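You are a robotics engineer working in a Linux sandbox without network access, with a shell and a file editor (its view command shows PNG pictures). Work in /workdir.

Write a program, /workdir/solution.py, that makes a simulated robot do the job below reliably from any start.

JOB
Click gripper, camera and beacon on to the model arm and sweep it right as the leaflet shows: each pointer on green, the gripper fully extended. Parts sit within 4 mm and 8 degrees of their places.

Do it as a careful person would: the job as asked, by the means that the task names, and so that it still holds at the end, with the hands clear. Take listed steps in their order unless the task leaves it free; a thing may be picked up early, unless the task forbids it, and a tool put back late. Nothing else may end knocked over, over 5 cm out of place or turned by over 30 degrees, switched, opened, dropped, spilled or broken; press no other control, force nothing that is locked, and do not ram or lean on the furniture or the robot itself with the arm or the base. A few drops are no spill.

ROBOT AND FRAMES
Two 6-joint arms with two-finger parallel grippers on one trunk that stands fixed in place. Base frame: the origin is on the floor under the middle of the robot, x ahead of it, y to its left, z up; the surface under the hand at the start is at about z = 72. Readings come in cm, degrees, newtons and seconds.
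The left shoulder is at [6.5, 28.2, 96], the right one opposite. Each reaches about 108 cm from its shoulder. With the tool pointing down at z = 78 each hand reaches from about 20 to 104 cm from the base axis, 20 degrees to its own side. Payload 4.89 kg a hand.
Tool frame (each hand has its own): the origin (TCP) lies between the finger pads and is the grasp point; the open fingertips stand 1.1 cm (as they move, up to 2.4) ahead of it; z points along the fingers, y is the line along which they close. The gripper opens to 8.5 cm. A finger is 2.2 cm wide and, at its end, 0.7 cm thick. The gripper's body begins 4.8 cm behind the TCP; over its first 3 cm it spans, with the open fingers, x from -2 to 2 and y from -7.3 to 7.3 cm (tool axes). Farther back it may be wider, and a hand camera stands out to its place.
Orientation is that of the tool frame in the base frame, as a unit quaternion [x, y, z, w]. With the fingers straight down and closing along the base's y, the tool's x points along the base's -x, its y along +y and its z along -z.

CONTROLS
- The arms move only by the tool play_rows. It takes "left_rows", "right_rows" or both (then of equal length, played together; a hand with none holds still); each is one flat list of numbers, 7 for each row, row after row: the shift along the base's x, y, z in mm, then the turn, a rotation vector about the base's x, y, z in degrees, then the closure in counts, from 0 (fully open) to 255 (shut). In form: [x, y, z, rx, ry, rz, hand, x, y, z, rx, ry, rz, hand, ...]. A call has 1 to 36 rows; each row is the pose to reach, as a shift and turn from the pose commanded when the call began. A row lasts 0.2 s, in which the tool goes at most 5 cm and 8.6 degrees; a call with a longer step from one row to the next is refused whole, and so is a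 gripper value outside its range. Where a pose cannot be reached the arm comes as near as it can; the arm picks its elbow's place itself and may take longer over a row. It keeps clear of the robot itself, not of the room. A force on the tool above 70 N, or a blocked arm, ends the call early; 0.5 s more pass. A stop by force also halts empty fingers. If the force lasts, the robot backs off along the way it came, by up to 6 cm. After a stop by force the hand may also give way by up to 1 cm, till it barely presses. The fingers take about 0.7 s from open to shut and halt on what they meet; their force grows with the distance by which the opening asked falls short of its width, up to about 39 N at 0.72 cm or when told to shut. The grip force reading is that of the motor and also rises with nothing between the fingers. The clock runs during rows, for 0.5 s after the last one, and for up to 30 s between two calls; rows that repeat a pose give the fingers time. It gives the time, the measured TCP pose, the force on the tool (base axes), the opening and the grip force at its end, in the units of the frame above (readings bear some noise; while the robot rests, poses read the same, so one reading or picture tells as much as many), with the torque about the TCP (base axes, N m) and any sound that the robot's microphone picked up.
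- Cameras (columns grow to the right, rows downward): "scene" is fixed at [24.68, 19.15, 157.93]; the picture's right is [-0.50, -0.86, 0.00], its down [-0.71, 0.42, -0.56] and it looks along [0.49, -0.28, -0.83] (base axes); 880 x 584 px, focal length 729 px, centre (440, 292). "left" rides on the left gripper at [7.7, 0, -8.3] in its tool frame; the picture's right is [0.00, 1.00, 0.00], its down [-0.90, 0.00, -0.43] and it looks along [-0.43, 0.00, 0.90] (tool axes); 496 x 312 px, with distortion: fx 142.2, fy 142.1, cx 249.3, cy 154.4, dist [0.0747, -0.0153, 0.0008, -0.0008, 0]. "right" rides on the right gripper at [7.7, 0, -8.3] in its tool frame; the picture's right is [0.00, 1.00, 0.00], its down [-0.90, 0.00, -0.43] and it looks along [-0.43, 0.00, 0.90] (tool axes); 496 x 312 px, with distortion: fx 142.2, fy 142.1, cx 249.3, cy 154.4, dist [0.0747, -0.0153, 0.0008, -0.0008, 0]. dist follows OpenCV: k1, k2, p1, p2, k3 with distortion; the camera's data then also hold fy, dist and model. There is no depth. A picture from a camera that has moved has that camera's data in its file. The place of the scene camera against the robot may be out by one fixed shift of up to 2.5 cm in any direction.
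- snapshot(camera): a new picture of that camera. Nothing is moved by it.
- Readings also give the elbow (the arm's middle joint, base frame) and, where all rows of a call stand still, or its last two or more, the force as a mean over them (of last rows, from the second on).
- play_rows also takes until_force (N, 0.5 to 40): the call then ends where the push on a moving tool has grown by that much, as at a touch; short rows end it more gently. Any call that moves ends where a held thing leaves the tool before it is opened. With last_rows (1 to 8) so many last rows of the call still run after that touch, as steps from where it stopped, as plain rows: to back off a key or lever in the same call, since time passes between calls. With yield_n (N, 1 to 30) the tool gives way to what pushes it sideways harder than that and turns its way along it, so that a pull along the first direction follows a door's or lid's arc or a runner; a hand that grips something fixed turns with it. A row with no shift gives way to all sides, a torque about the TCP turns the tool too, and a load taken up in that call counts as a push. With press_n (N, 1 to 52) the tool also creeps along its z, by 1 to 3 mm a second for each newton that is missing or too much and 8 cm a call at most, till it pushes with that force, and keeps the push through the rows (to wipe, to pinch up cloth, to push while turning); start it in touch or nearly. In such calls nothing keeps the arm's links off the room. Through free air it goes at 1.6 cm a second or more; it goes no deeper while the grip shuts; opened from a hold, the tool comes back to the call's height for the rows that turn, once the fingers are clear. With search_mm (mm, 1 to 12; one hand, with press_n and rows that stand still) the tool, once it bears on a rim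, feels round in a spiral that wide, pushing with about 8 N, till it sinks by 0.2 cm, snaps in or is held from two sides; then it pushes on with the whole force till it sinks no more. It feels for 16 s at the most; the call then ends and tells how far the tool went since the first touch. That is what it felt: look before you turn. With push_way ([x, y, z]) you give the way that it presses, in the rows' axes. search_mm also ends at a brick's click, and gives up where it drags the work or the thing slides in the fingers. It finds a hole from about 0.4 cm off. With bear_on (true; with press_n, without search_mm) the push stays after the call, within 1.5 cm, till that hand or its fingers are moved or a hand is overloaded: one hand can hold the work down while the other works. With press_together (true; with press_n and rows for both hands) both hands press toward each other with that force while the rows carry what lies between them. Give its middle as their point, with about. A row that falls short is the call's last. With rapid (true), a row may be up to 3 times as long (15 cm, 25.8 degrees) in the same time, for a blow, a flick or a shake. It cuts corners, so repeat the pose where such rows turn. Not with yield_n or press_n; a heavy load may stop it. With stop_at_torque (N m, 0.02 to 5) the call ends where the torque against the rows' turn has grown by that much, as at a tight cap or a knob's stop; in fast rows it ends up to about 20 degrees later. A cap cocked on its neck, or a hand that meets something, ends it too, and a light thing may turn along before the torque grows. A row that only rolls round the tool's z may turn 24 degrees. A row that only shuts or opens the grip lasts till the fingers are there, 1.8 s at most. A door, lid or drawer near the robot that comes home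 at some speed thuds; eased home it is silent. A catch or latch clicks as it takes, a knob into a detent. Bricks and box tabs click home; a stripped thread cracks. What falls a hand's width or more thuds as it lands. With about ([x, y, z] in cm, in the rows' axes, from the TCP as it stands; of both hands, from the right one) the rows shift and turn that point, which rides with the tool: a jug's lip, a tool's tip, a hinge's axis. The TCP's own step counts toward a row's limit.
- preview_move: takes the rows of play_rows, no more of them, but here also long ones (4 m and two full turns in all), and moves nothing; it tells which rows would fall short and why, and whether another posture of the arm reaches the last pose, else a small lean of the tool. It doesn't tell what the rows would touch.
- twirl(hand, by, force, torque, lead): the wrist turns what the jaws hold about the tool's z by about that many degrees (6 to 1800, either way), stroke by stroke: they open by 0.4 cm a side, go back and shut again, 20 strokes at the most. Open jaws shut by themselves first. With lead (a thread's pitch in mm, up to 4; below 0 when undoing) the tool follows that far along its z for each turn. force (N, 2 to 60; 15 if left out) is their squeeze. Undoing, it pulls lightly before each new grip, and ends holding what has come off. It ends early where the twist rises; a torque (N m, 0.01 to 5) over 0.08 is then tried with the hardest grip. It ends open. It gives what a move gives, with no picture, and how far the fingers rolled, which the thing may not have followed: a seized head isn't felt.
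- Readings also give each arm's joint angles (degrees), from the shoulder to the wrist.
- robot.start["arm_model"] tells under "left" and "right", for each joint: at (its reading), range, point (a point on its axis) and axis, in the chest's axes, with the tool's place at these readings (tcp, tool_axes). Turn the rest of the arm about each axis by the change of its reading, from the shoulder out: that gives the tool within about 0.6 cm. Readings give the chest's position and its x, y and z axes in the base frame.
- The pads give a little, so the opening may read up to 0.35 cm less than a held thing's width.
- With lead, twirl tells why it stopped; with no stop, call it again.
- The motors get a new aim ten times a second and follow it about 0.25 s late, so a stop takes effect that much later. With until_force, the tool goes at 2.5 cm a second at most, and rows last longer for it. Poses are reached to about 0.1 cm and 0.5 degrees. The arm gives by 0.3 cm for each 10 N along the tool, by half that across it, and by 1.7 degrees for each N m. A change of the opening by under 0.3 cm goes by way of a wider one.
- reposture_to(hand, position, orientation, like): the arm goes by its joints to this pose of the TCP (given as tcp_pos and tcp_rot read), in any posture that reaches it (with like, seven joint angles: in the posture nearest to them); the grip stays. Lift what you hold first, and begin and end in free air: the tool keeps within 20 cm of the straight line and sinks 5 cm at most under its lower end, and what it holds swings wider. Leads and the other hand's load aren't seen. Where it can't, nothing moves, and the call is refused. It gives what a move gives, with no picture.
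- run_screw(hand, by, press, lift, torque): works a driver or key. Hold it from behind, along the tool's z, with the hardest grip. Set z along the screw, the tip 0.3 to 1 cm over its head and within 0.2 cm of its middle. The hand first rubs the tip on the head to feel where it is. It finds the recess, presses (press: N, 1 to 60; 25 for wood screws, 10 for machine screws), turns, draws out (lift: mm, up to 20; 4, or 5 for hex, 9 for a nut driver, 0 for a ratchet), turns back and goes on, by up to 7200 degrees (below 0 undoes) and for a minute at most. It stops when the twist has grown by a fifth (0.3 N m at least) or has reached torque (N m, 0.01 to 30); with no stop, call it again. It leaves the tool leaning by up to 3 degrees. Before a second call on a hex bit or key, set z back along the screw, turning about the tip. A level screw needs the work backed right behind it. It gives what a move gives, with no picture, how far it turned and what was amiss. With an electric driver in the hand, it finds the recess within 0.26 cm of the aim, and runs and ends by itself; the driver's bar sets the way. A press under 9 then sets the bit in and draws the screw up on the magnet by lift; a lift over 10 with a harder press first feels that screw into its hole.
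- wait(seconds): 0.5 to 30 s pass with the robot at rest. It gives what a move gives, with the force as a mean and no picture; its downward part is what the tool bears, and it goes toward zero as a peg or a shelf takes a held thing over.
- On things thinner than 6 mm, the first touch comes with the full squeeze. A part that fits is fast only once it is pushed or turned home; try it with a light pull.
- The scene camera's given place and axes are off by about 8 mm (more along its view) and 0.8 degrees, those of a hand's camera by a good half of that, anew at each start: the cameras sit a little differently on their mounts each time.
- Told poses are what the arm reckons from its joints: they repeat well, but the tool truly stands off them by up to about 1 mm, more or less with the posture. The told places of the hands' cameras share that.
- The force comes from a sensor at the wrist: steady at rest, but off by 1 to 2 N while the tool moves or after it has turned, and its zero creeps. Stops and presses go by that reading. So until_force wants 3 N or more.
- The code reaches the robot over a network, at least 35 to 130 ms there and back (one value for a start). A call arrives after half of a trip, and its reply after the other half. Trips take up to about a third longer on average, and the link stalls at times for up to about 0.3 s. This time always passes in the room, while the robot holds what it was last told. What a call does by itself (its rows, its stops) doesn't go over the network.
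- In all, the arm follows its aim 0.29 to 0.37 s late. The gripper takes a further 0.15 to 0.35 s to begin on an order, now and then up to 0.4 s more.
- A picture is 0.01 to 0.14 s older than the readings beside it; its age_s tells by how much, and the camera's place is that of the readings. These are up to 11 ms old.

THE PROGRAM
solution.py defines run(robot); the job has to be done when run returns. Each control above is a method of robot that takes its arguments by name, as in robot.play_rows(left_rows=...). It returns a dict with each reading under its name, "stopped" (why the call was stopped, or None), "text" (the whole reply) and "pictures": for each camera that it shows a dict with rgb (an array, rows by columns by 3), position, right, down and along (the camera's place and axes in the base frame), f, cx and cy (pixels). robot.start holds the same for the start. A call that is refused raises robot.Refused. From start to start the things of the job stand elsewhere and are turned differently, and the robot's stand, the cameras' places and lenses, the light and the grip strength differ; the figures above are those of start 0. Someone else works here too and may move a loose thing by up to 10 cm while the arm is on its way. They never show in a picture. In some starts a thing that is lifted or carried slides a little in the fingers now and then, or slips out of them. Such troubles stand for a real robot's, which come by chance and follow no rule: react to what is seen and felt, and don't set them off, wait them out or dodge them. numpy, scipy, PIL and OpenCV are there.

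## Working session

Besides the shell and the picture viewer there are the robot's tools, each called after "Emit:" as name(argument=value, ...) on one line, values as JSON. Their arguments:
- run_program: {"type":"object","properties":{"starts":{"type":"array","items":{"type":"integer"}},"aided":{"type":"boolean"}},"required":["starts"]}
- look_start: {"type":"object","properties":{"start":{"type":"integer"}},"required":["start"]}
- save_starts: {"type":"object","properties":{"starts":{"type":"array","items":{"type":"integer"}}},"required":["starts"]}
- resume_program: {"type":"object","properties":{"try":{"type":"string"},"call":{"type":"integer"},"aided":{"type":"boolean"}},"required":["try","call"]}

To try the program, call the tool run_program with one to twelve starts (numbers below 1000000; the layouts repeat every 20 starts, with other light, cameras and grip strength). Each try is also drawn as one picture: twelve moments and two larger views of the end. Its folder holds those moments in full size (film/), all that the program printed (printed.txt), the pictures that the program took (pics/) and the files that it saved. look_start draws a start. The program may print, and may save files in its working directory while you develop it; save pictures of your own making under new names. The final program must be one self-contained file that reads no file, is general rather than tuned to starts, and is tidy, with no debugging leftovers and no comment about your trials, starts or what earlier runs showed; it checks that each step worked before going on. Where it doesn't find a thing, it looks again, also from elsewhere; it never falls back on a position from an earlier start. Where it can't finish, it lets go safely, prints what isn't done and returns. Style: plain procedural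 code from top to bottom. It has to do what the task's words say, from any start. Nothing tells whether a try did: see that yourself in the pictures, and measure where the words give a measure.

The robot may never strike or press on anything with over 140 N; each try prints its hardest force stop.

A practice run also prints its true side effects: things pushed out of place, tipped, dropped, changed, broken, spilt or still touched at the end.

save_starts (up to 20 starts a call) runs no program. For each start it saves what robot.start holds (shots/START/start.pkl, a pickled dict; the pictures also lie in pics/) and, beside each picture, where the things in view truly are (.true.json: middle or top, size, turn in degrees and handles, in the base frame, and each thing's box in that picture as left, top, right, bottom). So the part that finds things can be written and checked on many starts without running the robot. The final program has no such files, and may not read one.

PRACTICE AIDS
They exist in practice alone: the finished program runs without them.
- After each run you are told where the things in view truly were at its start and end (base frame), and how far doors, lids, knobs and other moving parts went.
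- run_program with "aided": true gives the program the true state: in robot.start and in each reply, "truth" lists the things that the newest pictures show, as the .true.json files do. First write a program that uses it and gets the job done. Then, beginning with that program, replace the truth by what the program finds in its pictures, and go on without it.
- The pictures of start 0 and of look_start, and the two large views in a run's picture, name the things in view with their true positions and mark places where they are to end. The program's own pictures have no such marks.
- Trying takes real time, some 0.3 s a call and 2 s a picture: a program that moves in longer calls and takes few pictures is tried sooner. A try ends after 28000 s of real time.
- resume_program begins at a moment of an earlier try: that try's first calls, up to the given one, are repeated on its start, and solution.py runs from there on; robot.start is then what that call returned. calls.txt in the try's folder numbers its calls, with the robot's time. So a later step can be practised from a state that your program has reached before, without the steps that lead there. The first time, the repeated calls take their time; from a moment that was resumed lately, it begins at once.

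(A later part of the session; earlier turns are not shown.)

```bash
cd /workdir; grep -v "err foot\|set_down\|pick camera True" runs/031_start6/printed.txt | head -120; cat w/src/80_plans.py
```

```text
[44] pick gripper True left w 2.96 2.99 tilt7
[44] TRIAL gripper slid 0.42 swung 0.9 lean 0 cam+0
[46]   hold [0.01 0.   0.46] -0.1 d[ 0.03 -0.08 -0.1 ] dyaw-0 tilt0/1
   [53]  snap
[60] ON gripper after 29
[68] pick gripper True left w 2.96 2.99 tilt8
   [69]  pop
   [71] 13 (left hand): the force on the tool changed by as muc 
[90] pick gripper True left w 2.96 2.99 tilt8
[90] TRIAL gripper slid 0.00 swung 0.0 lean 0 cam+0
   [93]  snap
[103] ON gripper after 26
   [122] 13 (left hand): the force on the tool changed by as muc 
   [140] 13 (left hand): the force on the tool changed by as muc 
   [158] 13 (left hand): the force on the tool changed by as muc 
   [176] 13 (left hand): the force on the tool changed by as muc 
   [233] 13 (left hand): the force on the tool changed by as muc 
   [253] 13 (left hand): the force on the tool changed by as muc 
[321]   there True 0.0 d[1.96 8.22 0.59] dyaw3 tilt1/76
[323]   there True 0.0 d[1.96 7.82 0.89] dyaw3 tilt1/90
[326] pick camera False right w 1.95 3.6 tilt0
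   [348] 14 (right hand): the force on the tool changed by as mu 
[350] shift camera True right [73.32 12.67 73.06]
Stopped: the camera does not click on
[432] end db[-0.01  0.09  0.01] yaw-0.3 j[-44.     0.    -0.    89.2    1.31] dj[ 0.14 -0.08  0.09  0.22  0.03] ['gripper'] cpu 154
[448] survey [115.83  28.56  85.63]
   [698] 13 (left hand): the force on the tool changed by as muc 
   [737] 13 (left hand): the force on the tool changed by as muc 
Stopped: the camera does not click on
[760] end db[-0.08 -0.04 -0.02] yaw-0.1 j[-44.     0.    -0.    89.2    1.31] dj[-0.03 -0.28  0.39  0.05  0.08] ['gripper'] cpu 298
[776] survey [115.55  28.93  85.63]
   [867] 13 (left hand): the force on the tool changed by as muc 
   [1001] 13 (left hand): the force on the tool changed by as muc 
Stopped: the camera does not click on
[1085] end db[-0.06 -0.03 -0.02] yaw-0.1 j[-44.     0.    -0.    89.2    1.31] dj[-0.1  -0.25  0.23  0.11  0.09] ['gripper'] cpu 462
[1101] survey [115.83  29.15  85.62]
   [1235] 13 (left hand): the force on the tool changed by as muc 
   [1292] 14 (right hand): the force on the tool changed by as mu 
   [1311] 13 (right hand): the force on the tool changed by as mu 
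   [1350] 14 (left hand): the force on the tool changed by as muc 
Stopped: the camera does not click on
[1412] end db[-0.09 -0.05 -0.03] yaw-0.1 j[-44.     0.    -0.    89.2    1.31] dj[-0.04 -0.22  0.24 -0.02  0.1 ] ['gripper'] cpu 600
[1428] survey [115.54  28.33  85.64]
   [1738] 13 (left hand): the force on the tool changed by as muc 
Stopped: the camera does not click on
[1741] end db[-0.1  -0.03 -0.01] yaw-0.1 j[-44.     0.    -0.    89.2    1.31] dj[-0.06 -0.35  0.35  0.15  0.09] ['gripper'] cpu 776
Not done: camera
# ---------------------------------------------------------------- choosing grasps

PITCHES = (0, 4, 8, 12, 16, 25, 35, 47, 60)
# The middle of the open table beside the model, in its base's frame.
BESIDE = (-6, 18, 0)


def supposing(cell, **changes):
    """The state of the work as it would be after some changes."""
    return SimpleNamespace(**{**vars(cell), **changes})


def pinch(roll, pitch, height, depth, shift, width):
    """The tool frame that pinches a body lying along z at a height, with the fingertips so deep past its axis."""
    return frame(Z * height, Z * roll) @ spin(Y, 180 + pitch) @ frame((shift, 0, depth - fingertip(width)))


def covered(grasp, width, band, face=0.0):
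    """How much of a band of the body lies between the pads, as a mean over a face of this width."""
    points = np.linspace(*band, 30)[:, None, None] * Z + np.linspace(*span(face), 15)[:, None] * np.cross(Z, grasp[:3, 1])
    points = carry(inv(grasp), points)
    return np.mean((abs(points[..., 0]) < 1.1) & (points[..., 2] < fingertip(width))) * (band[1] - band[0])


def backed(tools):
    """The frames on the way from each tool frame straight back to its standoff."""
    return tools[..., None, :, :] @ np.array([frame(-Z * back) for back in np.linspace(0, STANDOFF, 5)])


def raised(tools, way):
    return np.array([frame(way * height) for height in (0, 1, 2.2, 3.5)]) @ tools[..., None, :, :]


def way_out(pose):
    """The direction in which a part is taken off its seat or off the table."""
    return pose[:3, 2] if pose[2, 2] > 0.7 else Z


def tightness(gaps, least):
    return 3 * max(least + 0.4 - gaps.min(), 0) if gaps.min() > least else np.inf


def hand_costs(cell):
    costs = [0.8 * (hand is not cell.hand) + 0.4 * (not hand.calibrated) for hand in cell.hands.values()]
    return costs + cell.random.uniform(0, 1.5 * cell.failures, 2)


def cheapest(cell, costs, extra):
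    """The index of the least cost when an extra cost, which is slow to work out, is added; None if all are infinite.

    After failures the costs are shaken, so that another way is tried."""
    costs = costs + cell.random.uniform(0, 0.4 * cell.failures, costs.shape)
    best, least, patience = None, np.inf, 150
    for index in zip(*np.unravel_index(np.argsort(costs, axis=None), costs.shape)):
        patience -= best is not None
        if costs[index] >= least or patience < 0:
            break
        total = costs[index] + extra(*index)
        if total < least:
            best, least = index, total
    return best


@lru_cache(maxsize=None)
def exact_grasps(name, pitches, floor):
    """The grasps in a part's frame that hold it squarely, by roll and kind, with their costs and widths."""
    part = PARTS[name]
    grasps, costs = [], []
    pitches = {sign * pitch for sign in (1, -1) for pitch in pitches}
    for pitch, depth, shift in product(sorted(pitches), (-0.2, 0.1, 0.4, 0.8), part.shifts):
        sine, cosine = np.sin(np.radians(pitch)), np.cos(np.radians(pitch))
        height = max(floor, part.floor) + depth * cosine + 1.1 * abs(sine) - shift * sine
        rolls = [pinch(roll, pitch, height, depth, shift, width) for roll, width in part.widths.items()]
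        bite = covered(rolls[0], part.widths[0], part.band, part.face)
        if bite > 0.4 and (abs(pitch) > 20 or depth == 0.4):
            grasps.append(rolls)
            costs.append((pitch / 40) ** 2 + 0.3 * abs(shift) - 3 * bite)
    return SimpleNamespace(frames=np.swapaxes(grasps, 0, 1), costs=np.tile(costs, (len(part.widths), 1)) - min(costs),
                           widths=part.widths, symmetry=part.symmetry, solids=part.solids)


def plan_carry(cell, name, grasps, source, targets):
    """A hand and a grasp that take a part from one frame and put it at one of several. None if there are none."""
    hands, sites, around = list(cell.hands.values()), [source, *targets], obstacles(cell, name)
    ways = [Z] + [way_out(target) for target in targets]
    rolls, widths = np.array(list(grasps.widths.items())).T

    @lru_cache(maxsize=None)
    def site_cost(which, site, roll, kind):
        arm, tool, solids = hands[which].arm, sites[site] @ grasps.frames[roll, kind], around + hands[which].neighbour
        opened = clearance(arm, backed(tool), hand_balls(widths[roll] + SPARE), solids + placed([(sites[site], grasps.solids)]))
        return tightness(opened, 0.25) + tightness(clearance(arm, raised(tool, ways[site]), hand_balls(widths[roll]), solids), 0.12)

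    def extra(which, first, target, second, kind):
        cost = site_cost(which, 0, first, kind)
        return cost + site_cost(which, target + 1, second, kind) if np.isfinite(cost) else cost

    strains = np.array([[strain(hand.arm, np.concatenate([backed(pose @ grasps.frames), raised(pose @ grasps.frames, way)], 2)).max(2)
                         for pose, way in zip(sites, ways)] for hand in hands])
    take = strains[:, 0] + grasps.costs + hand_costs(cell)[:, None, None]
    put = strains[:, 1:] + np.linspace(0, 1.5, len(targets))[:, None, None]
    misfit = np.where((rolls[:, None] - rolls) % grasps.symmetry, np.inf, 0)
    best = cheapest(cell, take[:, :, None, None] + put[:, None] + misfit[:, None, :, None], extra)
    if best is None:
        return None
    which, first, target, second, kind = best
    return SimpleNamespace(hand=hands[which], grasp=grasps.frames[first, kind], width=widths[first],
                           target=targets[target], turn=spin(Z, rolls[second] - rolls[first]))


def plan_seating(cell, name, source):
    return plan_carry(cell, name, exact_grasps(name, PITCHES, HIGH_FLOOR), source, [seat_of(cell, name)])


def free_spots(cell, name):
    """Spots of bare table beside the model, far from the table's edge, with room to stand a part on; the best first."""
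    masks = [uncovered(view, own_hand(view, with_load=False)) for view in cell.overview]
    bare = cv2.erode(cv2.GaussianBlur(colour_map(cell.overview, masks, "plain", cell.table), (0, 0), 1.5), np.ones((17, 17)))
    points = MAP[::5, ::5] + Z * cell.table
    gaps = least_gap(points[:, :, None] + Z * 1.1, 3, standing_model(cell) + loose_solids(cell, name) + cell.leaflet)
    score = 6 * bare[::5, ::5] + np.minimum(gaps, 3.5) - norm((points - carry(cell.base, BESIDE))[..., :2], axis=-1) / 6
    score[(bare[::5, ::5] < 0.6) | (gaps < 1.5)] = -np.inf
    spots = []
    while len(spots) < 5 and np.isfinite(score.max()):
        spots.append(points[np.unravel_index(score.argmax(), score.shape)])
        score[norm(points - spots[-1], axis=-1) < 7] = -np.inf
    return spots


def plan_standing(cell, name):
    """A plan to stand a part on a free spot, from where it can be taken anew; one that is upside down is laid there."""
    pose, spots = cell.loose[name], free_spots(cell, name)
    if pose[2, 2] < -0.7:
        targets = [lying for spot in spots[:2] for lying in resting_poses(name, spot, 90, (0, 90))[::2]]
        return plan_carry(cell, name, exact_grasps(name, (120, 135), HIGH_FLOOR), pose, targets)
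    targets = [frame(spot, Z * yaw) for spot in spots for yaw in range(0, PARTS[name].symmetry, 45)]
    grasps = exact_grasps(name, PITCHES, HIGH_FLOOR) if pose[2, 2] > 0.7 else exact_grasps(name, (25, 35, 47, 60, 68), 0)
    return plan_carry(cell, name, grasps, pose, targets)


def plan_shifting(cell, name):
    """A plan to take a part round its middle, however it rests, and to lay it on a free spot, top toward the robot."""
    pose = cell.loose[name]
    upright = spin(Z, np.degrees(np.arctan2(pose[1, 2], pose[0, 2])))
    corners = carry(inv(upright) @ pose, corners_of(name))
    low, high = corners.min(0), corners.max(0)
    upright = upright @ frame((*(low + high)[:2] / 2, max(low[2], cell.table)))
    widths = {roll: round(np.ptp(corners @ spin(Z, roll)[:3, 1]) + 0.3, 1) for roll in range(0, 360, 15)}
    pitches = np.array([0, -18, 18, -34, 34, -48, 48, -60, 60])
    heights = 0.35 + 0.55 * np.cos(np.radians(pitches)) + 1.1 * abs(np.sin(np.radians(pitches)))
    frames = np.array([[pinch(roll, pitch, height, 0.55, 0, 2.0) for pitch, height in zip(pitches, heights)] for roll in widths])
    grasps = SimpleNamespace(frames=frames, costs=1.5 * np.array(list(widths.values()))[:, None] + (pitches / 40) ** 2,
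                             widths=widths, symmetry=360, solids=[])
    targets = [frame(spot, Z * yaw) for yaw, spot in product((180, 135, 225, 90, 270, 0), free_spots(cell, name))]
    plan = plan_carry(cell, name, grasps, upright, targets)
    if plan:
        plan.grasp, plan.target = upright @ plan.grasp, plan.target @ inv(upright) @ pose
    return plan


@lru_cache(maxsize=None)
def handle_of(joint):
    """What is pinched to move a joint: the link, the solid, its width, the grasps in the link's frame and their costs."""
    if joint in ("wrist", "slide"):
        kinds = product((90, 270), range(-90, 91, 15), (4.3,), (0.5, 0.9), (-0.7, 0, 0.7))
        grasps = [pinch(*kind, 2.38) for kind in kinds]
        bites = np.array([covered(grasp, 2.38, (3.8, 4.8)) for grasp in grasps])
        return 5, COLLAR, 2.38, np.array(grasps), np.where(bites > 0.65, 3 * (1 - bites), np.inf)
    link, tube, width, middle = (3, FOREARM_TUBE, 2.13, 4.35) if joint == "elbow" else (2, UPPER_TUBE, 2.3, 4.85)
    kinds = np.array(list(product(range(0, 360, 15), (55, 72, 90, 108, 125, -55, -72, -90, -108, -125), (-0.7, 0, 0.7))))
    grasps = [spin(X, -90) @ pinch(roll, pitch, middle + along, 1.0, 0, width) for roll, pitch, along in kinds]
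    return link, tube, width, np.array(grasps), ((abs(kinds[:, 1]) - 90) / 45) ** 2 + 0.2 * abs(kinds[:, 2] - 0.3)


def plan_stroke(cell, joint, goal):
    """A hand and a grasp that lead a joint a little past a goal, or else part of the way."""
    index, hands = JOINTS.index(joint), list(cell.hands.values())
    link, handle, width, grasps, grasp_costs = handle_of(joint)
    now = cell.joints[index]
    overrun = OVERRUN[index] * (1 + 0.2 * cell.failures) * (1 if joint == "slide" else np.sign(goal - now))
    ways = [np.linspace(now, now + share * (goal + overrun - now), 6) for share in (1, 0.55, 0.35)]
    stages = [[supposing(cell, joints=np.where(np.arange(5) == index, value, cell.joints)) for value in way] for way in ways]
    frames = np.array([[link_frames(cell.base, stage.joints) for stage in way] for way in stages])
    tools = frames[:, None, :, link] @ grasps[:, None]
    links = model_solids(cell, (handle, BARREL if handle is COLLAR else None))
    still = room(cell) + loose_solids(cell) + placed(zip(frames[0, 0, :index + 1], links))
    moving = placed(zip(frames[0, 0, index + 1:], links[index + 1:]))
    first, lasts = obstacles(cell), [obstacles(way[-1]) for way in stages]

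    def extra(which, way, grasp):
        arm, path, other = hands[which].arm, tools[way, grasp], hands[which].neighbour
        return (tightness(clearance(arm, path, hand_balls(width), still + other), 0.25)
                + tightness(clearance(arm, path[:1], hand_balls(width), moving), 0.05 if handle is COLLAR else 0.25)
                + tightness(clearance(arm, backed(path[0]), hand_balls(width + SPARE), first + other), 0.3)
                + tightness(clearance(arm, backed(path[-1]), hand_balls(width + SPARE), lasts[way] + other), 0.3))

    every = np.concatenate([tools, backed(tools[:, :, 0]), backed(tools[:, :, -1])], 2)
    costs = np.array([strain(hand.arm, every).max(2) for hand in hands]) + grasp_costs
    best = cheapest(cell, costs + hand_costs(cell)[:, None, None] + np.array([0, 2.0, 4.0])[:, None], extra)
    if best is None:
        raise Stuck(f"no hand can get at the {joint}")
    return SimpleNamespace(hand=hands[best[0]], link=link, width=width, grasp=grasps[best[2]], end=ways[best[1]][-1])
```

```bash
cd /workdir; cat runs/031_start10/printed.txt | cut -c1-220 | head -210
```

```text
[45] pick gripper True left w 2.96 3.0 tilt9
[45] TRIAL gripper slid 0.35 swung -1.4 lean 0 cam+0
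[47]   hold [0.12 0.   0.46] 2.1 d[ 0.01 -0.05 -0.08] dyaw-0 tilt2/2
[47]     err foot 0.00 z -0.13 swing +0.8
[49]     err foot 0.01 z -0.12 swing +0.9
   [54]  snap
[61] ON gripper after 30
[69] pick gripper True left w 2.96 3.0 tilt8
   [70]  pop
[74] set_down [66.   12.   71.98]
[78]   model False 2 0.28 db[-0.06 -0.04 -0.02] yaw0.6 j[-28.2   0.   19.9  90.    0. ] dj[-17.1   -0.25 -19.47  -0.43   0.07]
[96] pick gripper True left w 2.96 3.0 tilt0
[96] TRIAL gripper slid 0.00 swung 0.0 lean 0 cam+0
[98]   hold [0.   0.   0.48] 1.0 d[ 0.06 -0.07 -0.06] dyaw-0 tilt3/3
[98]     err foot 0.00 z -0.48 swing +1.0
[100]     err foot 0.00 z -0.48 swing +1.1
[105] push 1.5369794845107387 left [0.11 0.23 1.53] Fz [-3.5, -3.2, -2.6, -1.1] F [-0.2  0.1 -1.1]
[108]     err foot 0.01 z -0.48 swing +1.1
[113] push 1.4768837797262384 left [0.11 0.27 1.46] Fz [-2.7, -2.5, -1.7, 0.2] F [0.7 0.5 0.2]
[116]     err foot 0.02 z -0.50 swing +1.2
[121] push 1.3284927628829182 left [0.1  0.24 1.32] Fz [-1.1, 0.0, -0.1, 1.8] F [1.7 1.1 1.7]
[124]     err foot 0.02 z -0.50 swing +1.2
[129] push 1.369813544055768 left [0.16 0.43 1.35] Fz [-0.3, 1.3, 1.1, 2.5] F [-0.3  0.4  2.5]
[132]     err foot 0.02 z -0.50 swing +1.3
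[141] push 1.4119208491203272 left [0.11 0.3  1.4 ] Fz [-2.0, -0.8, -0.4, 0.7, -1.6, -0.1, -0.3, 1.5] F [2.  1.7 1.4]
[144]     err foot 0.02 z -0.50 swing +1.3
[149] push 1.386643493836597 left [0.07 0.3  1.37] Fz [-1.9, -0.5, 0.4, 1.5] F [0.3 1.9 1.4]
[153]     err foot 0.01 z -0.47 swing +1.1
[156] set_down [66.   12.   71.99]
[170] pick gripper True left w 2.96 3.0 tilt2
[170] TRIAL gripper slid 0.54 swung -1.8 lean 0 cam+0
   [171] 13 (left hand): the held thing left the tool; the comma thud
[171]   travel failed left [86.28 12.61 94.42] [76.71 11.63 91.36]
[192] pick gripper True left w 2.15 2.2 tilt4
[192] TRIAL gripper slid 0.38 swung 4.5 lean -0 cam+1
[194]   hold [-0.   0.   0.7] -0.1 d[-0.06 -0.08 -0.32] dyaw1 tilt3/7
[194]     err foot 0.20 z -0.30 swing +4.4
[196]     err foot 0.21 z -0.39 swing +5.7
[203] push 1.0409898951984862 left [-0.02  0.19  1.04] Fz [-3.0, -2.4, -1.4, -0.4, 0.3, 1.5] F [1.4 1.  1.4]
[206]     err foot 0.24 z -0.45 swing +7.2
[249] push -0.5302730446783557 left [ 0.44  1.12 -0.58] Fz [3.2, 4.9, 6.4, 6.6, 6.1, 6.1, 6.0, 6.4, 4.2, 5.5, 5.0, 3.8, 5.4, 5.4, 6.7, 4.1, 5.6, 5.1, 6.8, 4.6, 4.9, 5.9, 6.5, 5.0, 5.4, 4.7, 5.9, 5.8, 4.6, 6.1, 5.7, 4.2, 
[252] push inf left [-0.13  0.14  0.14] Fz [] F 
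[259] seat gripper False 0.2 d[-1.53 -3.41  3.04] dyaw-2 tilt0/90
[275] locate gripper 0.46 d[-13.8  -14.66 -13.9 ] dyaw-63 tilt90/90
[275] shift gripper False left [71.5   0.79 72.8 ]
[290] turret l [-15.5   0.1   0.5  90.2   0.1]
   [316] 22 (right hand): the force on the tool passed its limit 
   [317] 6 (right hand): the force on the tool passed its limit  
   [318] 6 (right hand): the force on the tool passed its limit  
   [325] 5 (right hand): the force on the tool passed its limit  
   [326] 10 (right hand): the force on the tool passed its limit 
   [327] 7 (right hand): the force on the tool passed its limit  
   [332] 15 (right hand): the force on the tool passed its limit 
   [346] 14 (right hand): the force on the tool passed its limit 
   [350] 13 (right hand): the force on the tool passed its limit 
[355]   not at [71.5   0.79 72.8 ]
   [356] 14 (right hand): the force on the tool passed its limit 
   [357] 7 (right hand): the force on the tool passed its limit  
[364]   on seat? gripper False 0.18
[380] survey [111.82  24.42  85.44]
[387] locate gripper 0.48 d[ -3.32 -17.31 -13.94] dyaw84 tilt91/90
[387] shift gripper False right [71.69  0.84 72.82]
[391]   model False 1 0.19 db[-2.23  0.02 -0.21] yaw6.3 j[ 0.   0.   0.5 89.8 -0. ] dj[-13.57   7.95 -15.2    2.16  -0.07]
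[391] stroke turret right -44.7 op [] dF [(array([ 0.04, -0.06, -0.07]), array([ 0.1, -6. , -1.7]), 3.92, array([ 0.07,  0.47, -0.  ])), (array([ 0.  , -0.05, -0.02]), array([-0.5,  4.7, -0.9]), 3.92, array([-0.18, -0.48
[397]   model False 3 0.23 db[-2.23  0.02 -0.21] yaw6.3 j[ 0.   0.   0.5 89.8 -0. ] dj[-13.57   7.95 -15.2    2.16  -0.07]
[422] turret r [-45.1  -0.    0.6  89.5   0.1]
   [434]  thud
[436] stroke shoulder right 83.7 op [2.28, 2.28, 2.28] dF [1, 10, 13, 14, 11, 15, 7, 6]
[444] shoulder r [-46.6  81.2   0.   90.2   0. ]
[460] locate gripper 0.46 d[ -5.97 -11.94  -0.59] dyaw34 tilt97/90
[460] shift gripper False right [71.65 -0.04 73.16]
[479] shoulder r [-46.2   1.6   0.3  89.4   0. ]
Stopped: no hand can get at the gripper
[481] end db[ 0.09 -0.01  0.01] yaw12.8 j[-33.5   1.7   0.   89.9  -0. ] dj[-12.67  -0.08   0.31  -0.49   0.05] [] cpu 68
[497] survey [111.77  23.99  85.64]
[524] set_down [68.2  12.   73.48]
[524] shift gripper True left [68.2  11.96 73.45]
[541] set_down [64.2   6.   73.19]
[541] shift gripper True left [64.2   5.95 73.1 ]
[555] set_down [68.2 12.  73.5]
[555] shift gripper True left [68.24 11.89 71.99]
[570] pick gripper True left w 2.96 3.0 tilt0
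[572]   hold [0.02 0.   0.46] 0.8 d[-0.01 -0.01 -0.08] dyaw-0 tilt2/2
   [580]  snap
[580] push 0.0 left [ 0.05  0.1  -0.61] Fz [0.3, 0.1, 0.2, 2.6, 3.9] F [2. 4. 4.]
[588] ON gripper after 91
[609] pick camera True left w 2.17 2.2 tilt47
[612]     err foot 0.01 z -0.04 swing -0.1
[615] set_down [70.   10.   71.95]
[628] pick camera True left w 2.17 2.2 tilt3
[628] TRIAL camera slid 0.35 swung -3.2 lean -0 cam+1
[630]   hold [0.07 0.   0.5 ] 0.5 d[ 0.   -0.05 -0.19] dyaw-1 tilt1/4
[630]     err foot 0.07 z -0.15 swing -2.7
[632]     err foot 0.06 z -0.22 swing -2.6
   [636]  snap
[643] ON camera after 55
   [650]  pop
[650] pick camera True left w 2.17 2.2 tilt0
[655] set_down [70.  10.  71.9]
[673] pick camera True left w 2.17 2.2 tilt0
[673] TRIAL camera slid 0.00 swung 0.0 lean -0 cam+1
[675]   hold [0.04 0.   0.17] 0.1 d[-0.1  -0.03 -0.27] dyaw1 tilt1/1
[675]     err foot 0.04 z -0.17 swing +0.1
[677]     err foot 0.04 z -0.22 swing +0.1
   [681]  snap
[688] ON camera after 28
   [694]  pop
[695] pick camera True left w 2.17 2.2 tilt0
   [698] 13 (left hand): the force on the tool changed by as muc 
[700] set_down [70.   10.   71.91]
[711] seat gripper False 0.85 d[-0.08 -0.06 -0.02] dyaw1 tilt1/0
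Stopped: the gripper has come off
[712] end db[-0.06 -0.   -0.05] yaw0.1 j[-33.5   0.    0.2  90.   -0. ] dj[-0.06 -0.14 -0.16  0.8   0.07] [] cpu 101
[728] survey [111.77  24.    85.64]
[742] pick gripper True left w 2.96 3.0 tilt4
[766] push -0.1986782345766669 left [ 0.03  0.08 -0.2 ] Fz [-0.2, -0.6, 0.3, -0.7, -0.1, -0.0, 0.0, 0.1, 0.1, 0.3, 0.0, -0.5, -0.3, 0.0, 0.6, 0.8, 2.5, 4.2, 6.5] F [-1.   0.8  6.5]
[773] push 0.1500349919724551 left [ 0.02 -0.03  0.15] Fz [7.1, 7.2, 8.5, 10.2] F [-0.8 -0.5 10.2]
[780] push 0.1800348988921397 left [ 0.02 -0.03  0.18] Fz [6.7, 6.5, 8.5, 9.9] F [-0.9  0.   9.9]
[788] seat gripper False 0.76 d[-0.08 -0.05  0.03] dyaw1 tilt0/0
   [800]  pop
[801] pick gripper True left w 2.96 3.0 tilt4
   [810]  snap
[818] ON gripper after 90
[833] pick camera True left w 2.17 2.2 tilt1
[833] TRIAL camera slid 0.55 swung 1.4 lean 0 cam-1
   [834]  thud
   [835] 3 (left hand): the held thing left the tool; the comman 
[835]   travel failed left [89.   13.9  91.25] [ 77.45  15.05 105.37]
[850] pick camera True left w 2.17 2.2 tilt0
[850] TRIAL camera slid 0.00 swung 0.0 lean 0 cam-1
[853]     err foot 0.01 z -0.08 swing -0.0
[855]     err foot 0.02 z -0.07 swing -0.1
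   [858]  snap
[866] ON camera after 48
   [873]  pop
[873] pick camera True left w 2.17 2.2 tilt0
[878] set_down [64.   14.   72.04]
[895] pick camera True left w 2.17 2.24 tilt1
[895] TRIAL camera slid 0.35 swung 0.8 lean -0 cam+1
[897]   hold [0.02 0.   0.58] -0.4 d[-0.05 -0.09 -0.29] dyaw-1 tilt1/1
[897]     err foot 0.05 z -0.23 swing +0.4
[899]     err foot 0.05 z -0.24 swing +0.4
   [903]  snap
[910] ON camera after 28
   [916]  pop
[917] pick camera True left w 2.17 2.2 tilt0
[919]   hold [0.04 0.   0.36] -0.5 d[-0.   -0.02 -0.04] dyaw-0 tilt0/0
   [920] 12 (left hand): the force on the tool changed by as muc 
[922] set_down [64.   14.   71.92]
[932] seat gripper False 0.82 d[-0.04 -0.11 -0.02] dyaw-0 tilt1/2
Stopped: the gripper has come off
[933] end db[-0.04 -0.04 -0.07] yaw0.2 j[-32.3   0.   -0.   88.3  -0. ] dj[-0.21 -0.24  0.03  0.79  0.13] [] cpu 118
Done.
```

```bash
cd /workdir; head -75 runs/031_start0/printed.txt | cut -c1-200; echo ------; head -32 runs/031_start5/printed.txt | cut -c1-200; grep -n "MATCH" w/src/30_pictures.py; cat w/hooks.py
```

```text
[44] pick gripper True left w 2.96 2.99 tilt5
[44] TRIAL gripper slid 0.42 swung 2.6 lean 0 cam+0
[46]   hold [-0.04  0.    0.54] -1.2 d[ 0.12 -0.11 -0.17] dyaw0 tilt1/3
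[46]     err foot 0.00 z -0.11 swing +1.5
[48]     err foot 0.01 z -0.12 swing +1.5
   [53]  snap
[61] ON gripper after 31
   [69]  pop
[69] pick gripper True left w 2.96 2.99 tilt8
[74] set_down [70.   14.   71.91]
[91] pick gripper True left w 2.96 2.99 tilt8
[91] TRIAL gripper slid 0.00 swung 0.0 lean 0 cam+0
[93]   travel failed left [84.58 -0.82 94.18] [85.06 -1.67 94.18]
[95]   hold [0.15 0.   0.87] 0.7 d[ 0.06 -0.17 -0.85] dyaw-1 tilt2/32
[95]     err foot 0.03 z -0.88 swing +0.7
[97]     err foot 0.03 z -0.89 swing +0.7
[105] push 0.7471873513914005 left [-0.05 -0.07  0.75] Fz [-0.2, 0.1, 1.4, 2.4, 4.1, 5.5, 5.5] F [-0.1  0.6  5.5]
[108]     err foot 0.03 z -0.89 swing +0.8
[114] push 0.7911603400862801 left [-0.   -0.07  0.79] Fz [1.8, 5.5, 7.5, 9.2, 9.3] F [0.1 0.1 9.3]
[117]     err foot 0.03 z -0.89 swing +0.8
[123] push 0.7156419918569928 left [ 0.04 -0.05  0.72] Fz [2.0, 5.9, 7.5, 9.4, 9.2] F [-0.1  0.   9.2]
[126]     err foot 0.03 z -0.89 swing +0.9
[132] push 0.6675616527642714 left [ 0.02 -0.1   0.67] Fz [1.1, 5.4, 7.3, 8.9, 9.3] F [-0.3  0.   9.3]
[135]     err foot 0.03 z -0.89 swing +1.0
[141] push 0.6568579111602495 left [ 0.02 -0.04  0.66] Fz [0.6, 5.4, 7.5, 8.8, 8.8] F [-0.3  0.1  8.8]
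[144]     err foot 0.03 z -0.89 swing +1.0
[154] push -0.25750693019008947 left [-0.02 -0.07 -0.26] Fz [0.0, 0.3, 1.1, 0.9, 5.0, 6.0, 7.4, 9.0, 9.0] F [-1.1  0.6  9. ]
   [155]  thud
[157] push inf left [-0.   -0.01  0.18] Fz [] F 
[165] seat gripper False 0.11 d[ 18.91 -11.37  16.19] dyaw-87 tilt2/90
[192] pick gripper True left w 2.96 2.99 tilt47
[195]     err foot 0.04 z -0.06 swing -0.1
[198] set_down [70.   14.   71.92]
[212] pick gripper True left w 2.96 2.96 tilt4
[212] TRIAL gripper slid 0.49 swung 0.3 lean 0 cam+0
[215]   hold [-0.02  0.    0.61] 0.5 d[ 0.18 -0.13 -0.23] dyaw1 tilt2/4
[215]     err foot 0.05 z -0.11 swing +0.7
[217]     err foot 0.07 z -0.12 swing +0.9
   [221]  snap
[229] ON gripper after 151
[243] pick camera True left w 2.17 2.24 tilt9
[243] TRIAL camera slid 0.33 swung -0.9 lean 8 cam-1
[245]   hold [0.06 0.   0.41] 0.7 d[ 0.04  0.13 -0.13] dyaw-0 tilt1/1
[245]     err foot 0.04 z -0.08 swing -0.3
[247]     err foot 0.04 z -0.08 swing -0.3
   [252]  snap
[259] ON camera after 30
[264]   there False 0.1 d[-0.01  0.03 -0.08] dyaw-0 tilt0/0
[265] pick camera False left w 2.17 3.8 tilt4
[275] shift camera False left [86.04  2.31 84.43]
[290] turret l [-13.4  -0.2   0.8  89.6  -0. ]
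[305]   not at [86.04  2.31 84.43]
[311]   on seat? camera True 0.63
   [316]  pop
[319]     err foot 0.73 z +1.35 swing -2.8
[322] set_down [56.04  8.   71.97]
[322] shift camera True left [56.    8.01 71.92]
[353] turret l [-40.2   7.2   1.6  90.1   0.1]
[369] shoulder l [-39.6  -0.1   0.7  90.9   0. ]
[383] pick camera True left w 2.17 2.21 tilt1
[383] TRIAL camera slid 0.27 swung 0.9 lean 0 cam-1
[385]   hold [-0.01  0.    0.33] -0.3 d[ 0.09  0.09 -0.18] dyaw-0 tilt1/2
[385]     err foot 0.03 z -0.06 swing +0.5
[387]     err foot 0.03 z -0.02 swing +0.6
   [392]  snap
[399] ON camera after 130
[404]   there False 0.18 d[-0.    0.05 -0.06] dyaw0 tilt0/1
[405] pick camera False left w 2.17 3.8 tilt4
   [423]  pop
[423] pick camera True left w 2.17 2.21 tilt7
[423] TRIAL camera slid 0.43 swung 2.5 lean 4 cam+1
[425]   hold [-0.17  0.    0.57] -3.6 d[ 0.01 -0.08 -0.22] dyaw1 tilt2/1
[425]     err foot 0.02 z -0.16 swing -1.0
[427]   hold [-0.09  0.    0.38] 1.1 d[-0.07 -0.02 -0.35] dyaw-0 tilt3/2
[427]     err foot 0.07 z -0.55 swing +0.1
------
[44] pick gripper True left w 2.96 2.99 tilt13
[44] TRIAL gripper slid 0.42 swung -4.6 lean 0 cam+0
[47]   hold [0.19 0.   0.48] 3.2 d[ 0.09 -0.04  0.05] dyaw-0 tilt3/5
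[47]     err foot 0.07 z -0.09 swing -1.4
[49]     err foot 0.07 z -0.11 swing -1.1
   [54]  snap
[61] ON gripper after 30
   [69]  pop
[69] pick gripper True left w 2.96 2.99 tilt8
[74] set_down [66.   12.   72.14]
[78]   model False 2 0.32 db[-0.02 -0.09  0.14] yaw0.4 j[-36.7    0.    11.    90.     0.66] dj[ -8.59  -0.02 -11.06  -0.42  -0.59]
[97] elbow l [-47.3  -0.3   0.1  89.8   0.7]
[110] pick gripper True left w 2.96 2.99 tilt4
[110] TRIAL gripper slid 0.00 swung 0.0 lean 0 cam+0
[112]     err foot 0.01 z -0.06 swing +0.3
[114]     err foot 0.01 z -0.07 swing +0.6
   [118]  snap
[126] ON gripper after 44
[140] pick camera True left w 2.17 2.21 tilt12
[140] TRIAL camera slid 0.00 swung 0.0 lean 12 cam-1
[143]     err foot 0.00 z -0.03 swing -0.0
[145]     err foot 0.00 z -0.03 swing -0.0
   [149]  snap
[157] ON camera after 31
   [164]  pop
[164] pick camera True left w 2.17 2.21 tilt4
[169] set_down [66.   12.   72.29]
[188] pick camera True left w 2.17 2.21 tilt15
[188] TRIAL camera slid 0.37 swung -3.2 lean 12 cam-1
[191]   hold [0.08 0.   0.37] -0.5 d[0.   0.07 0.11] dyaw-0 tilt0/4
[191]     err foot 0.13 z -0.00 swing -3.7
[193]     err foot 0.13 z -0.00 swing -3.7
12:FAINT_MATCH, ROUGH_MATCH, FAIR_MATCH, MATCH, GOOD_MATCH = 0.14, 0.25, 0.39, 0.46, 0.64
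import time,traceback,sys,numpy as np
from types import SimpleNamespace
NAMES={'gripper':'model gripper','camera':'model camera','beacon':'beacon'}
def install(g,rec,verbose=True,drop=False):
    np.set_printoptions(precision=2,suppress=True,linewidth=200)
    G=SimpleNamespace(**g); last=SimpleNamespace(match=0,t0=time.process_time())
    def wrap(name,after=None,before=None):
        f=g[name]
        def w(*a,**k):
            pre=before(*a,**k) if before else None
            r=f(*a,**k)
            if after: after(r,pre,*a,**k)
            return r
        g[name]=w
    def P(*a): print(f'[{rec.n}]',*a,flush=True)
    def tj():
        T=rec.truth
        try: return np.array([T['turret']['now'],T['upper arm']['now']+90,T['forearm']['now'],T['wrist']['now'],T['slide']['now']])
        except KeyError: return None
    def merr(cell):
        j=tj()
        if j is None: return f'{cell.base[:3,3]} {cell.joints}'
        return f"db{cell.base[:3,3]-(rec.truth['turret']['pivot'][:2]+[72])} yaw{np.degrees(np.arctan2(cell.base[1,0],cell.base[0,0])):.1f} j{j} dj{cell.joints-j}"
    def perr(name,pose):
        t=rec.truth.get(NAMES[name])
        if not t: return str(pose[:3,3])
        h={'gripper':2.2,'camera':1.9,'beacon':1.9}[name]
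        return f"d{G.carry(pose,G.Z*h)-t['centre']} dyaw{(np.degrees(np.arctan2(pose[1,0],pose[0,0]))-t['yaw']+90)%180-90:.0f} tilt{np.degrees(np.arccos(min(1,pose[2,2]))):.0f}/{t['tilt']}"
    wrap('fit',lambda r,*a:setattr(last,'match',round(float(r[1]),2)))
    wrap('fit_mount',lambda r,p,cell,hand,v:(verbose or last.match<.6) and P('mount',hand.side,r,last.match,hand.mount_error[:3,3],merr(cell)))
    wrap('survey',lambda r,p,cell:(verbose or rec.n>25) and P('survey',cell.leaflet[0].centre))
    wrap('locate',lambda r,p,cell,n:(verbose or cell.matches[n]<.56) and P('locate',n,round(cell.matches[n],2),perr(n,cell.loose[n])))
    wrap('look_at_part',lambda r,p,cell,n,gs:r or P('  not at',gs[:3,3]))
    wrap('still_there',lambda r,p,cell,n:(verbose or not r or last.match<.33) and P('  there',r,last.match,perr(n,cell.loose[n])))
    wrap('pick_up',lambda r,p,cell,n,pl:P('pick',n,r,pl.hand.side,'w',pl.width,pl.hand.opening,'tilt%.0f'%np.degrees(np.arccos(-pl.grasp[2,2]))))
    def hold(r,p,cell,hand,v):
        d=G.difference(p,hand.hold)
        if verbose or np.linalg.norm(d[0])>.12 or abs(d[1][1])>2: P('  hold',d[0],d[1][1].round(1),perr(hand.held,hand.tool@hand.hold))
    wrap('fit_hold',hold,lambda cell,hand,v:hand.hold)
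    wrap('fit_model',lambda r,p,cell,views,*a:(not r or (verbose and len(views)==1)) and P('  model',r,len(views),last.match,merr(cell) if cell.base is not None else ''))
    wrap('look_at_model',lambda r,p,cell,*a,**k:verbose and P('look',last.match,merr(cell)))
    log=[]
    def fol(r,p,cell,hand,tools,**k):
        d=G.difference(tools[-1],hand.tool); log.append((d[0],hand.force,hand.opening,d[1]))
    wrap('follow',fol)
    def push(r,p,cell,hand,home,way):
        if verbose or r or len(log)>4: P('push',r,hand.side,G.difference(home,hand.tool)[0],'Fz',[round(float((l[1]-p)@way),1) for l in log],'F',log[-1][1]-p if log else '')
    wrap('push_home',push,lambda cell,hand,*a:(log.clear(),hand.force)[1])
    wrap('shift_part',lambda r,p,cell,n:P('shift',n,r,cell.hand.side,cell.loose[n][:3,3]))
    wrap('look_at_seat',lambda r,p,cell,n:P('  on seat?',n,r,last.match))
    wrap('set_down',lambda r,p,cell,hand,pose:r and P('set_down',pose[:3,3]))
    last.tf=-1
    def trav(r,p,cell,hand,goal,*a):
        if not r and last.tf!=rec.n and not a: last.tf=rec.n; P('  travel failed',hand.side,goal[:3,3],hand.tool[:3,3])
    wrap('travel',trav)
    def seat(r,p,cell,n,v):
        if verbose or n not in cell.seated or last.match<.5: P('seat',n,n in cell.seated,last.match,perr(n,G.seat_of(cell,n)))
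    wrap('check_seat',seat)
    def stroke(r,p,cell,j,pl):
        if verbose or j=='slide' or len(log)<6 or max(np.linalg.norm(l[1]-log[2][1]) for l in log[3:])>12: P('stroke',j,pl.hand.side,round(pl.end,1),'op',[l[2] for l in log[3:-2]][::2],'dF',[int(np.linalg.norm(l[1]-log[2][1])) for l in log[3:]] if len(log)>3 else log)
    wrap('stroke',stroke,lambda *a:log.clear())
    wrap('set_joint',lambda r,p,cell,j,*a:verbose or p==rec.n or P(j,cell.hand.side[0],cell.joints.round(1)),lambda *a:rec.n)
    def keep(cell,*a):
        import pickle,os
        d=dict(vars(cell)); d['robot']=None; d['overview']=[]; d['reply']=None
        pickle.dump(d,open(os.path.join(getattr(rec,'dir','.') if 'dir' in vars(rec) else '.',f'cell_{rec.n}.pkl'),'wb'))
    for n in ('click_on','set_joint','inspect'): wrap(n,None,keep)
    wrap('clear_hands',lambda r,p,cell:P('end',merr(cell),cell.seated,'cpu',round(time.process_time()-last.t0)))
    def rest(r,p,cell,n,spot,views):
        import pickle
        if 'dir' not in vars(rec):
            d=dict(vars(cell)); d['robot']=None; d['overview']=[]; d['reply']=None
            with open('rest.pkl','ab') as f: pickle.dump((rec.n,SimpleNamespace(**d),n,spot,views,rec.truth.get(NAMES[n]),r),f)
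    wrap('fit_resting',rest)
    if drop:
        f0=g['follow']; done=set(); rng=np.random.default_rng(int(abs(rec.start['left_tcp_pos'][0])*100)+drop)
        mode={n:rng.choice(['way','way','end','seat']) for n in NAMES}
        def follow(cell,hand,tools,**k):
            tools=list(tools); n=hand.held
            if n and n not in done and (len(tools)>15 if mode[n]!='seat' else np.linalg.norm((tools[-1]@hand.hold)[:3,3]-G.seat_of(cell,n)[:3,3])<2):
                done.add(n); cut=len(tools) if mode[n]=='seat' else int(len(tools)*(rng.uniform(.15,.8) if mode[n]=='way' else rng.uniform(.8,1)))
                f0(cell,hand,tools[:cut]); G.set_opening(hand,hand.opening+1); f0(cell,hand,[hand.aim]*4)
                if mode[n]=='seat': f0(cell,hand,G.straight(hand.aim,G.frame(G.Z*3.5)@hand.aim))
                hand.closure=255; f0(cell,hand,[hand.aim]*4); P('TEST DROP',n,mode[n],hand.tool[:3,3],hand.opening)
                return False
            return f0(cell,hand,tools,**k)
        g['follow']=follow
```

```bash
cd /workdir/w; cat replay.py show.py devrun.py load.py off.py; cat src/30_pictures.py
```

```text
from rp import *
import hooks,sys
a=tuple(map(int,sys.argv[1].split(','))); a=a if len(a)>1 else a[0]
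g=load('99'); rp=Replay(a,int(sys.argv[2]) if len(sys.argv)>2 else 10**9); hooks.install(g,rp,False)
try: g['run'](rp)
except End as e: print(e)
import sys,numpy as np
from devrun import entries
from load import load
from types import SimpleNamespace
from scipy.spatial.transform import Rotation as R
np.set_printoptions(precision=2,suppress=True,linewidth=220)
a=sys.argv; run=tuple(map(int,a[1].split(','))); run=run if len(run)>1 else run[0]
lo,hi=int(a[2]),int(a[3])
for i,(n,k,r) in enumerate(entries(run)):
    if lo<=i<=hi:
        side='left' if 'left_rows' in k or k.get('camera')=='left' else 'right'
        if 't' not in r: print(i,n); continue
        T={t['name']:t for t in r.get('truth') or []}
        j=[T[x]['now'] if x in T else None for x in ('turret','upper arm','forearm','wrist','slide')] if T else ''
        rows=np.reshape(k.get(side+'_rows',[]),(-1,7))
        print(i,n[:5],side[0],len(rows),rows[-1,6] if len(rows) else '',k.get('until_force',''),'t%.0f'%r['t'],np.array(r[side+'_tcp_pos']),R.from_quat(r[side+'_tcp_rot']).as_matrix()[:,2],'F',np.array(r[side+'_ft_force']),'M',np.array(r[side+'_moment']),r[side+'_opening'],r[side+'_finger_force'],(r.get('stopped') or '')[:40],r.get('heard') or '',j)
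"""dev wrapper: records replies, logs estimates against truth"""
import pickle,time,traceback,sys,os,numpy as np
sys.path.insert(0,'/workdir/w')
def rundir(run):
    import glob
    return glob.glob('/workdir/runs/%03d_start%s'%(run if isinstance(run,tuple) else (run,'*')))[0]
class Rec:
    def __init__(s,robot):
        s._r=robot; s.start=robot.start; s.Refused=robot.Refused; s.f=open('log.pkl','wb'); pickle.dump(('start',{},robot.start),s.f); s.truth={}; s.n=0; s.note(robot.start)
    def note(s,r):
        s.truth.update({t['name']:t for t in r.get('truth') or []})
    def __getattr__(s,name):
        def call(**kw):
            r=getattr(s._r,name)(**kw); s.n+=1; pickle.dump((name,kw,r),s.f); s.f.flush(); s.note(r)
            if r.get('stopped') or r.get('heard'): print('   [%d]'%s.n,str(r.get('stopped') or '')[15:70],r.get('heard') or '')
            return r
        return call
class End(BaseException): pass
class Replay:
    class Refused(Exception): pass
    def __init__(s,run,stop=10**9):
        import glob
        s.dir=rundir(run)
        s.f=open(s.dir+'/log.pkl','rb'); s.start=pickle.load(s.f)[2]; s.truth={}; s.n=0; s.stop=stop; s.note(s.start)
    note=Rec.note
    def __getattr__(s,name):
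        def call(**kw):
            try: n,k,r=pickle.load(s.f)
            except EOFError: raise End('log ends')
            s.n+=1
            if n!=name or s.n>s.stop: raise End(f'diverged at {s.n}: {n} vs {name}')
            s.note(r)
            if r.get('stopped') or r.get('heard'): print('   [%d]'%s.n,str(r.get('stopped') or '')[15:70],r.get('heard') or '')
            return r
        return call
def entries(run):
    import glob
    f=open(rundir(run)+'/log.pkl','rb')
    while True:
        try: yield pickle.load(f)
        except EOFError: return

def resume(g,run,call):
    from types import SimpleNamespace
    d=pickle.load(open(rundir(run)+f'/cell_{call}.pkl','rb')); b0=g['begin']
    def begin(robot):
        cell=SimpleNamespace(**d); cell.robot=robot; g['take_readings'](cell,robot.play_rows(left_rows=[0]*6+[cell.hands['left'].closure])); return cell
    g['begin']=begin; g['take_stock']=lambda cell:None; g['part_order']=lambda cell:list(g['PARTS'])
import os,glob,pickle,sys
def load(upto='99'):
    g={}
    for f in sorted(glob.glob('/workdir/w/'+os.environ.get('SRC','src')+'/*.py')):
        if f.split('/')[-1][:2]<=upto: exec(compile(open(f).read(),f,'exec'),g)
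    return g
from rp import *
import json,pickle,glob,os
from PIL import Image
def setup(g,run,layout,base,cal):
    G=SimpleNamespace(**g)
    st=pickle.load(open(f'../shots/{layout}/start.pkl','rb'))
    def pic(k,side='left'):
        p=json.load(open(f'../runs/{run}/pics/%03d_{side}.json'%k)); p['rgb']=np.array(Image.open(f'../runs/{run}/pics/%03d_{side}.png'%k).convert('RGB')); return p
    cell=G.begin(SimpleNamespace(start=st)); hand=cell.hands['left']; cell.hand=hand
    cell.base=base
    def view(k,opening=8.5):
        hand.opening=opening; p=pic(k); hand.tool=G.camera_frame(p)@np.linalg.inv(hand.mount); return G.make_view(hand,p)
    print(G.fit_mount(cell,hand,[view(k) for k in cal]),hand.mount_error[:3,3],cell.base[:3,3],cell.joints)
    return G,cell,hand,view
# ---------------------------------------------------------------- pictures

# Colours as they look beside the table's white.
COLOURS = {"table": (1.0, 1.0, 1.0), "white": (0.9, 0.9, 0.88), "grey": (0.78, 0.77, 0.75),
           "black": (0.17, 0.17, 0.17), "blue": (0.26, 0.34, 0.45), "green": (0.16, 0.62, 0.24),
           "red": (0.72, 0.17, 0.17), "yellow": (0.75, 0.58, 0.14), "orange": (0.95, 0.44, 0.13)}
# From RGB to a damped brightness and two colour differences.
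OPPONENT = np.array([[0.2, 0.3, 0.1], [0.7, -0.7, 0.0], [0.35, 0.35, -0.7]])
# The range of hue and the least saturation by which a colour is told.
HUES = {"orange": (8, 33, 0.6), "yellow": (35, 62, 0.55), "green": (95, 165, 0.4), "blue": (190, 240, 0.22)}
# Shares of an outline that match, from a thing that is barely made out to one that is found for certain.
FAINT_MATCH, ROUGH_MATCH, FAIR_MATCH, MATCH, GOOD_MATCH = 0.14, 0.25, 0.39, 0.46, 0.64
# A map of the ground within the robot's reach.
CELL = 0.4
MAP = np.stack(np.meshgrid(np.arange(30, 112, CELL), np.arange(-62, 62, CELL), 0.0, indexing="ij"), -1)[:, :, 0]


def camera_frame(picture):
    out = np.eye(4)
    out[:3, :3] = Rotation.from_matrix(np.array([picture[k] for k in ("right", "down", "along")]).T).as_matrix()
    out[:3, 3] = picture["position"]
    return out


def balanced(rgb):
    """The picture divided by the colour of the white table."""
    image = rgb.astype(np.float32)
    pixels = image[:image.shape[0] * 2 // 3:4, ::4].reshape(-1, 3)
    light = pixels.mean(1)
    pale = pixels[light > np.percentile(light, 50)]
    tint = np.ptp(pale, axis=1) / pale.mean(1)
    return image / np.median(pale[tint <= np.percentile(tint, 50)], axis=0)


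def pixels_of(view, points):
    """Where points given in the camera's frame lie in its picture."""
    k1, k2, p1, p2, k3 = view.lens["dist"]
    depth = np.maximum(points[..., 2], 1e-3)
    x, y = points[..., 0] / depth, points[..., 1] / depth
    r = x * x + y * y
    grow = np.where(r < 4, 1 + r * (k1 + r * (k2 + r * k3)), 2)
    u = x * grow + 2 * p1 * x * y + p2 * (r + 2 * x * x)
    v = y * grow + 2 * p2 * x * y + p1 * (r + 2 * y * y)
    return np.stack([view.lens["cx"] + view.lens["f"] * u, view.lens["cy"] + view.lens["fy"] * v], -1)


def read(image, pixels):
    """The image's values at a 2-D array of pixels; NaN outside it."""
    place = np.clip(pixels - 0.5, -9, 9999).astype(np.float32)
    return cv2.remap(image, place, None, cv2.INTER_LINEAR, borderValue=(np.nan,) * 4)


def outline(body, step):
    """Even samples of a solid's outline: the corners they lie between, and how far along."""
    flat = body.points[:, :2] / body.points[:, 2:]
    first = cv2.convexHull(flat.astype(np.float32), returnPoints=False)[:, 0]
    second = np.roll(first, -1)
    ends = np.r_[0, np.cumsum(norm(flat[second] - flat[first], axis=1))]
    count = int(np.clip(ends[-1] / step, 6, 90))
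    along = np.interp((np.arange(count) + 0.5) * ends[-1] / count, ends, np.arange(len(ends)))
    side = along.astype(int)
    return first[side], second[side], along - side


def find_edges(view, solids, wanted, reach):
    """Looks across the visible outlines of the first so many solids for the edges in the picture."""
    pixel = 1 / view.lens["f"]
    found = [(k, *outline(s, 2 * pixel)) for k, s in enumerate(solids[:wanted]) if s.points[:, 2].min() > 2]
    if not found:
        return None
    owner = np.concatenate([np.full(len(a), k) for k, a, _, _ in found])
    first = np.vstack([solids[k].points[a] for k, a, _, _ in found])
    second = np.vstack([solids[k].points[b] for k, _, b, _ in found])
    share = np.concatenate([t for _, _, _, t in found])[:, None]
    points = (first / first[:, 2:] * (1 - share) + second / second[:, 2:] * share)
    points /= (1 - share) / first[:, 2:] + share / second[:, 2:]
    rays = points / points[:, 2:]
    outward = unit(np.cross(second / second[:, 2:] - first / first[:, 2:], Z))
    hits, square = first_hit(solids, np.vstack([rays + outward * pixel * d for d in (-1.5, -0.4, 0.4, 1.5)]))
    hits, square = hits.reshape(4, -1), square.reshape(4, -1)
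    shade = np.array([COLOURS.get(s.colour, (np.nan,) * 3) for s in solids] + [COLOURS["table"]]) @ OPPONENT.T
    step = shade[hits[2]] - shade[hits[1]]
    keep = (hits[1] == owner) & (norm(step, axis=1) > 0.24) & (square[0] > 0.3) & (square[1] > 0.15)
    keep &= (norm(shade[hits[0]] - shade[hits[1]], axis=1) < 0.15) & (norm(shade[hits[3]] - shade[hits[2]], axis=1) < 0.15)
    if not keep.any():
        return None
    points, rays, outward, step, owner = points[keep], rays[keep], outward[keep], step[keep], owner[keep]
    full_light = shade[hits[1:3, keep], 0].mean(0)
    pixels = pixels_of(view, rays)
    tangent = unit(pixels_of(view, rays + np.cross(Z, outward) * pixel) - pixels)
    normal = tangent[:, ::-1] * [1, -1]
    offsets = np.arange(-reach - 1.5, reach + 1.6, 0.5)
    across = pixels[:, None] + normal[:, None] * offsets[:, None]
    tones = sum(read(view.tones, across + tangent[:, None] * d) for d in (-0.7, 0.7)) / 2
    profile = np.einsum("ijk,ik->ij", tones, step / (step ** 2).sum(1)[:, None])
    rise = (profile[:, 4:] + profile[:, 3:-1] - profile[:, 1:-3] - profile[:, :-4]) / 2
    seen = np.isfinite(rise).all(1)
    rise, offsets = np.nan_to_num(rise), offsets[2:-2]
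    best = np.argmax(rise[:, 1:-1] * np.exp(-0.5 * (offsets[1:-1] / (1.2 * reach)) ** 2), 1) + 1
    before, peak, after = (rise[np.arange(len(best)), best + d] for d in (-1, 0, 1))
    offset = offsets[best] + np.clip(0.25 * (after - before) / np.maximum(2 * peak - before - after, 1e-4), -0.5, 0.5)
    light = np.clip(tones[np.arange(len(best)), best + 2, 0] / full_light, 0.3, 1)
    weight = np.clip((peak / light - 0.07) / 0.14, 0, 1) * (np.maximum(before, after) < peak * 1.05)
    return SimpleNamespace(points=points[seen], owner=owner[seen], normal=normal[seen], weight=weight[seen],
                           offset=offset[seen], pixels=(pixels + normal * offset[:, None])[seen])
```

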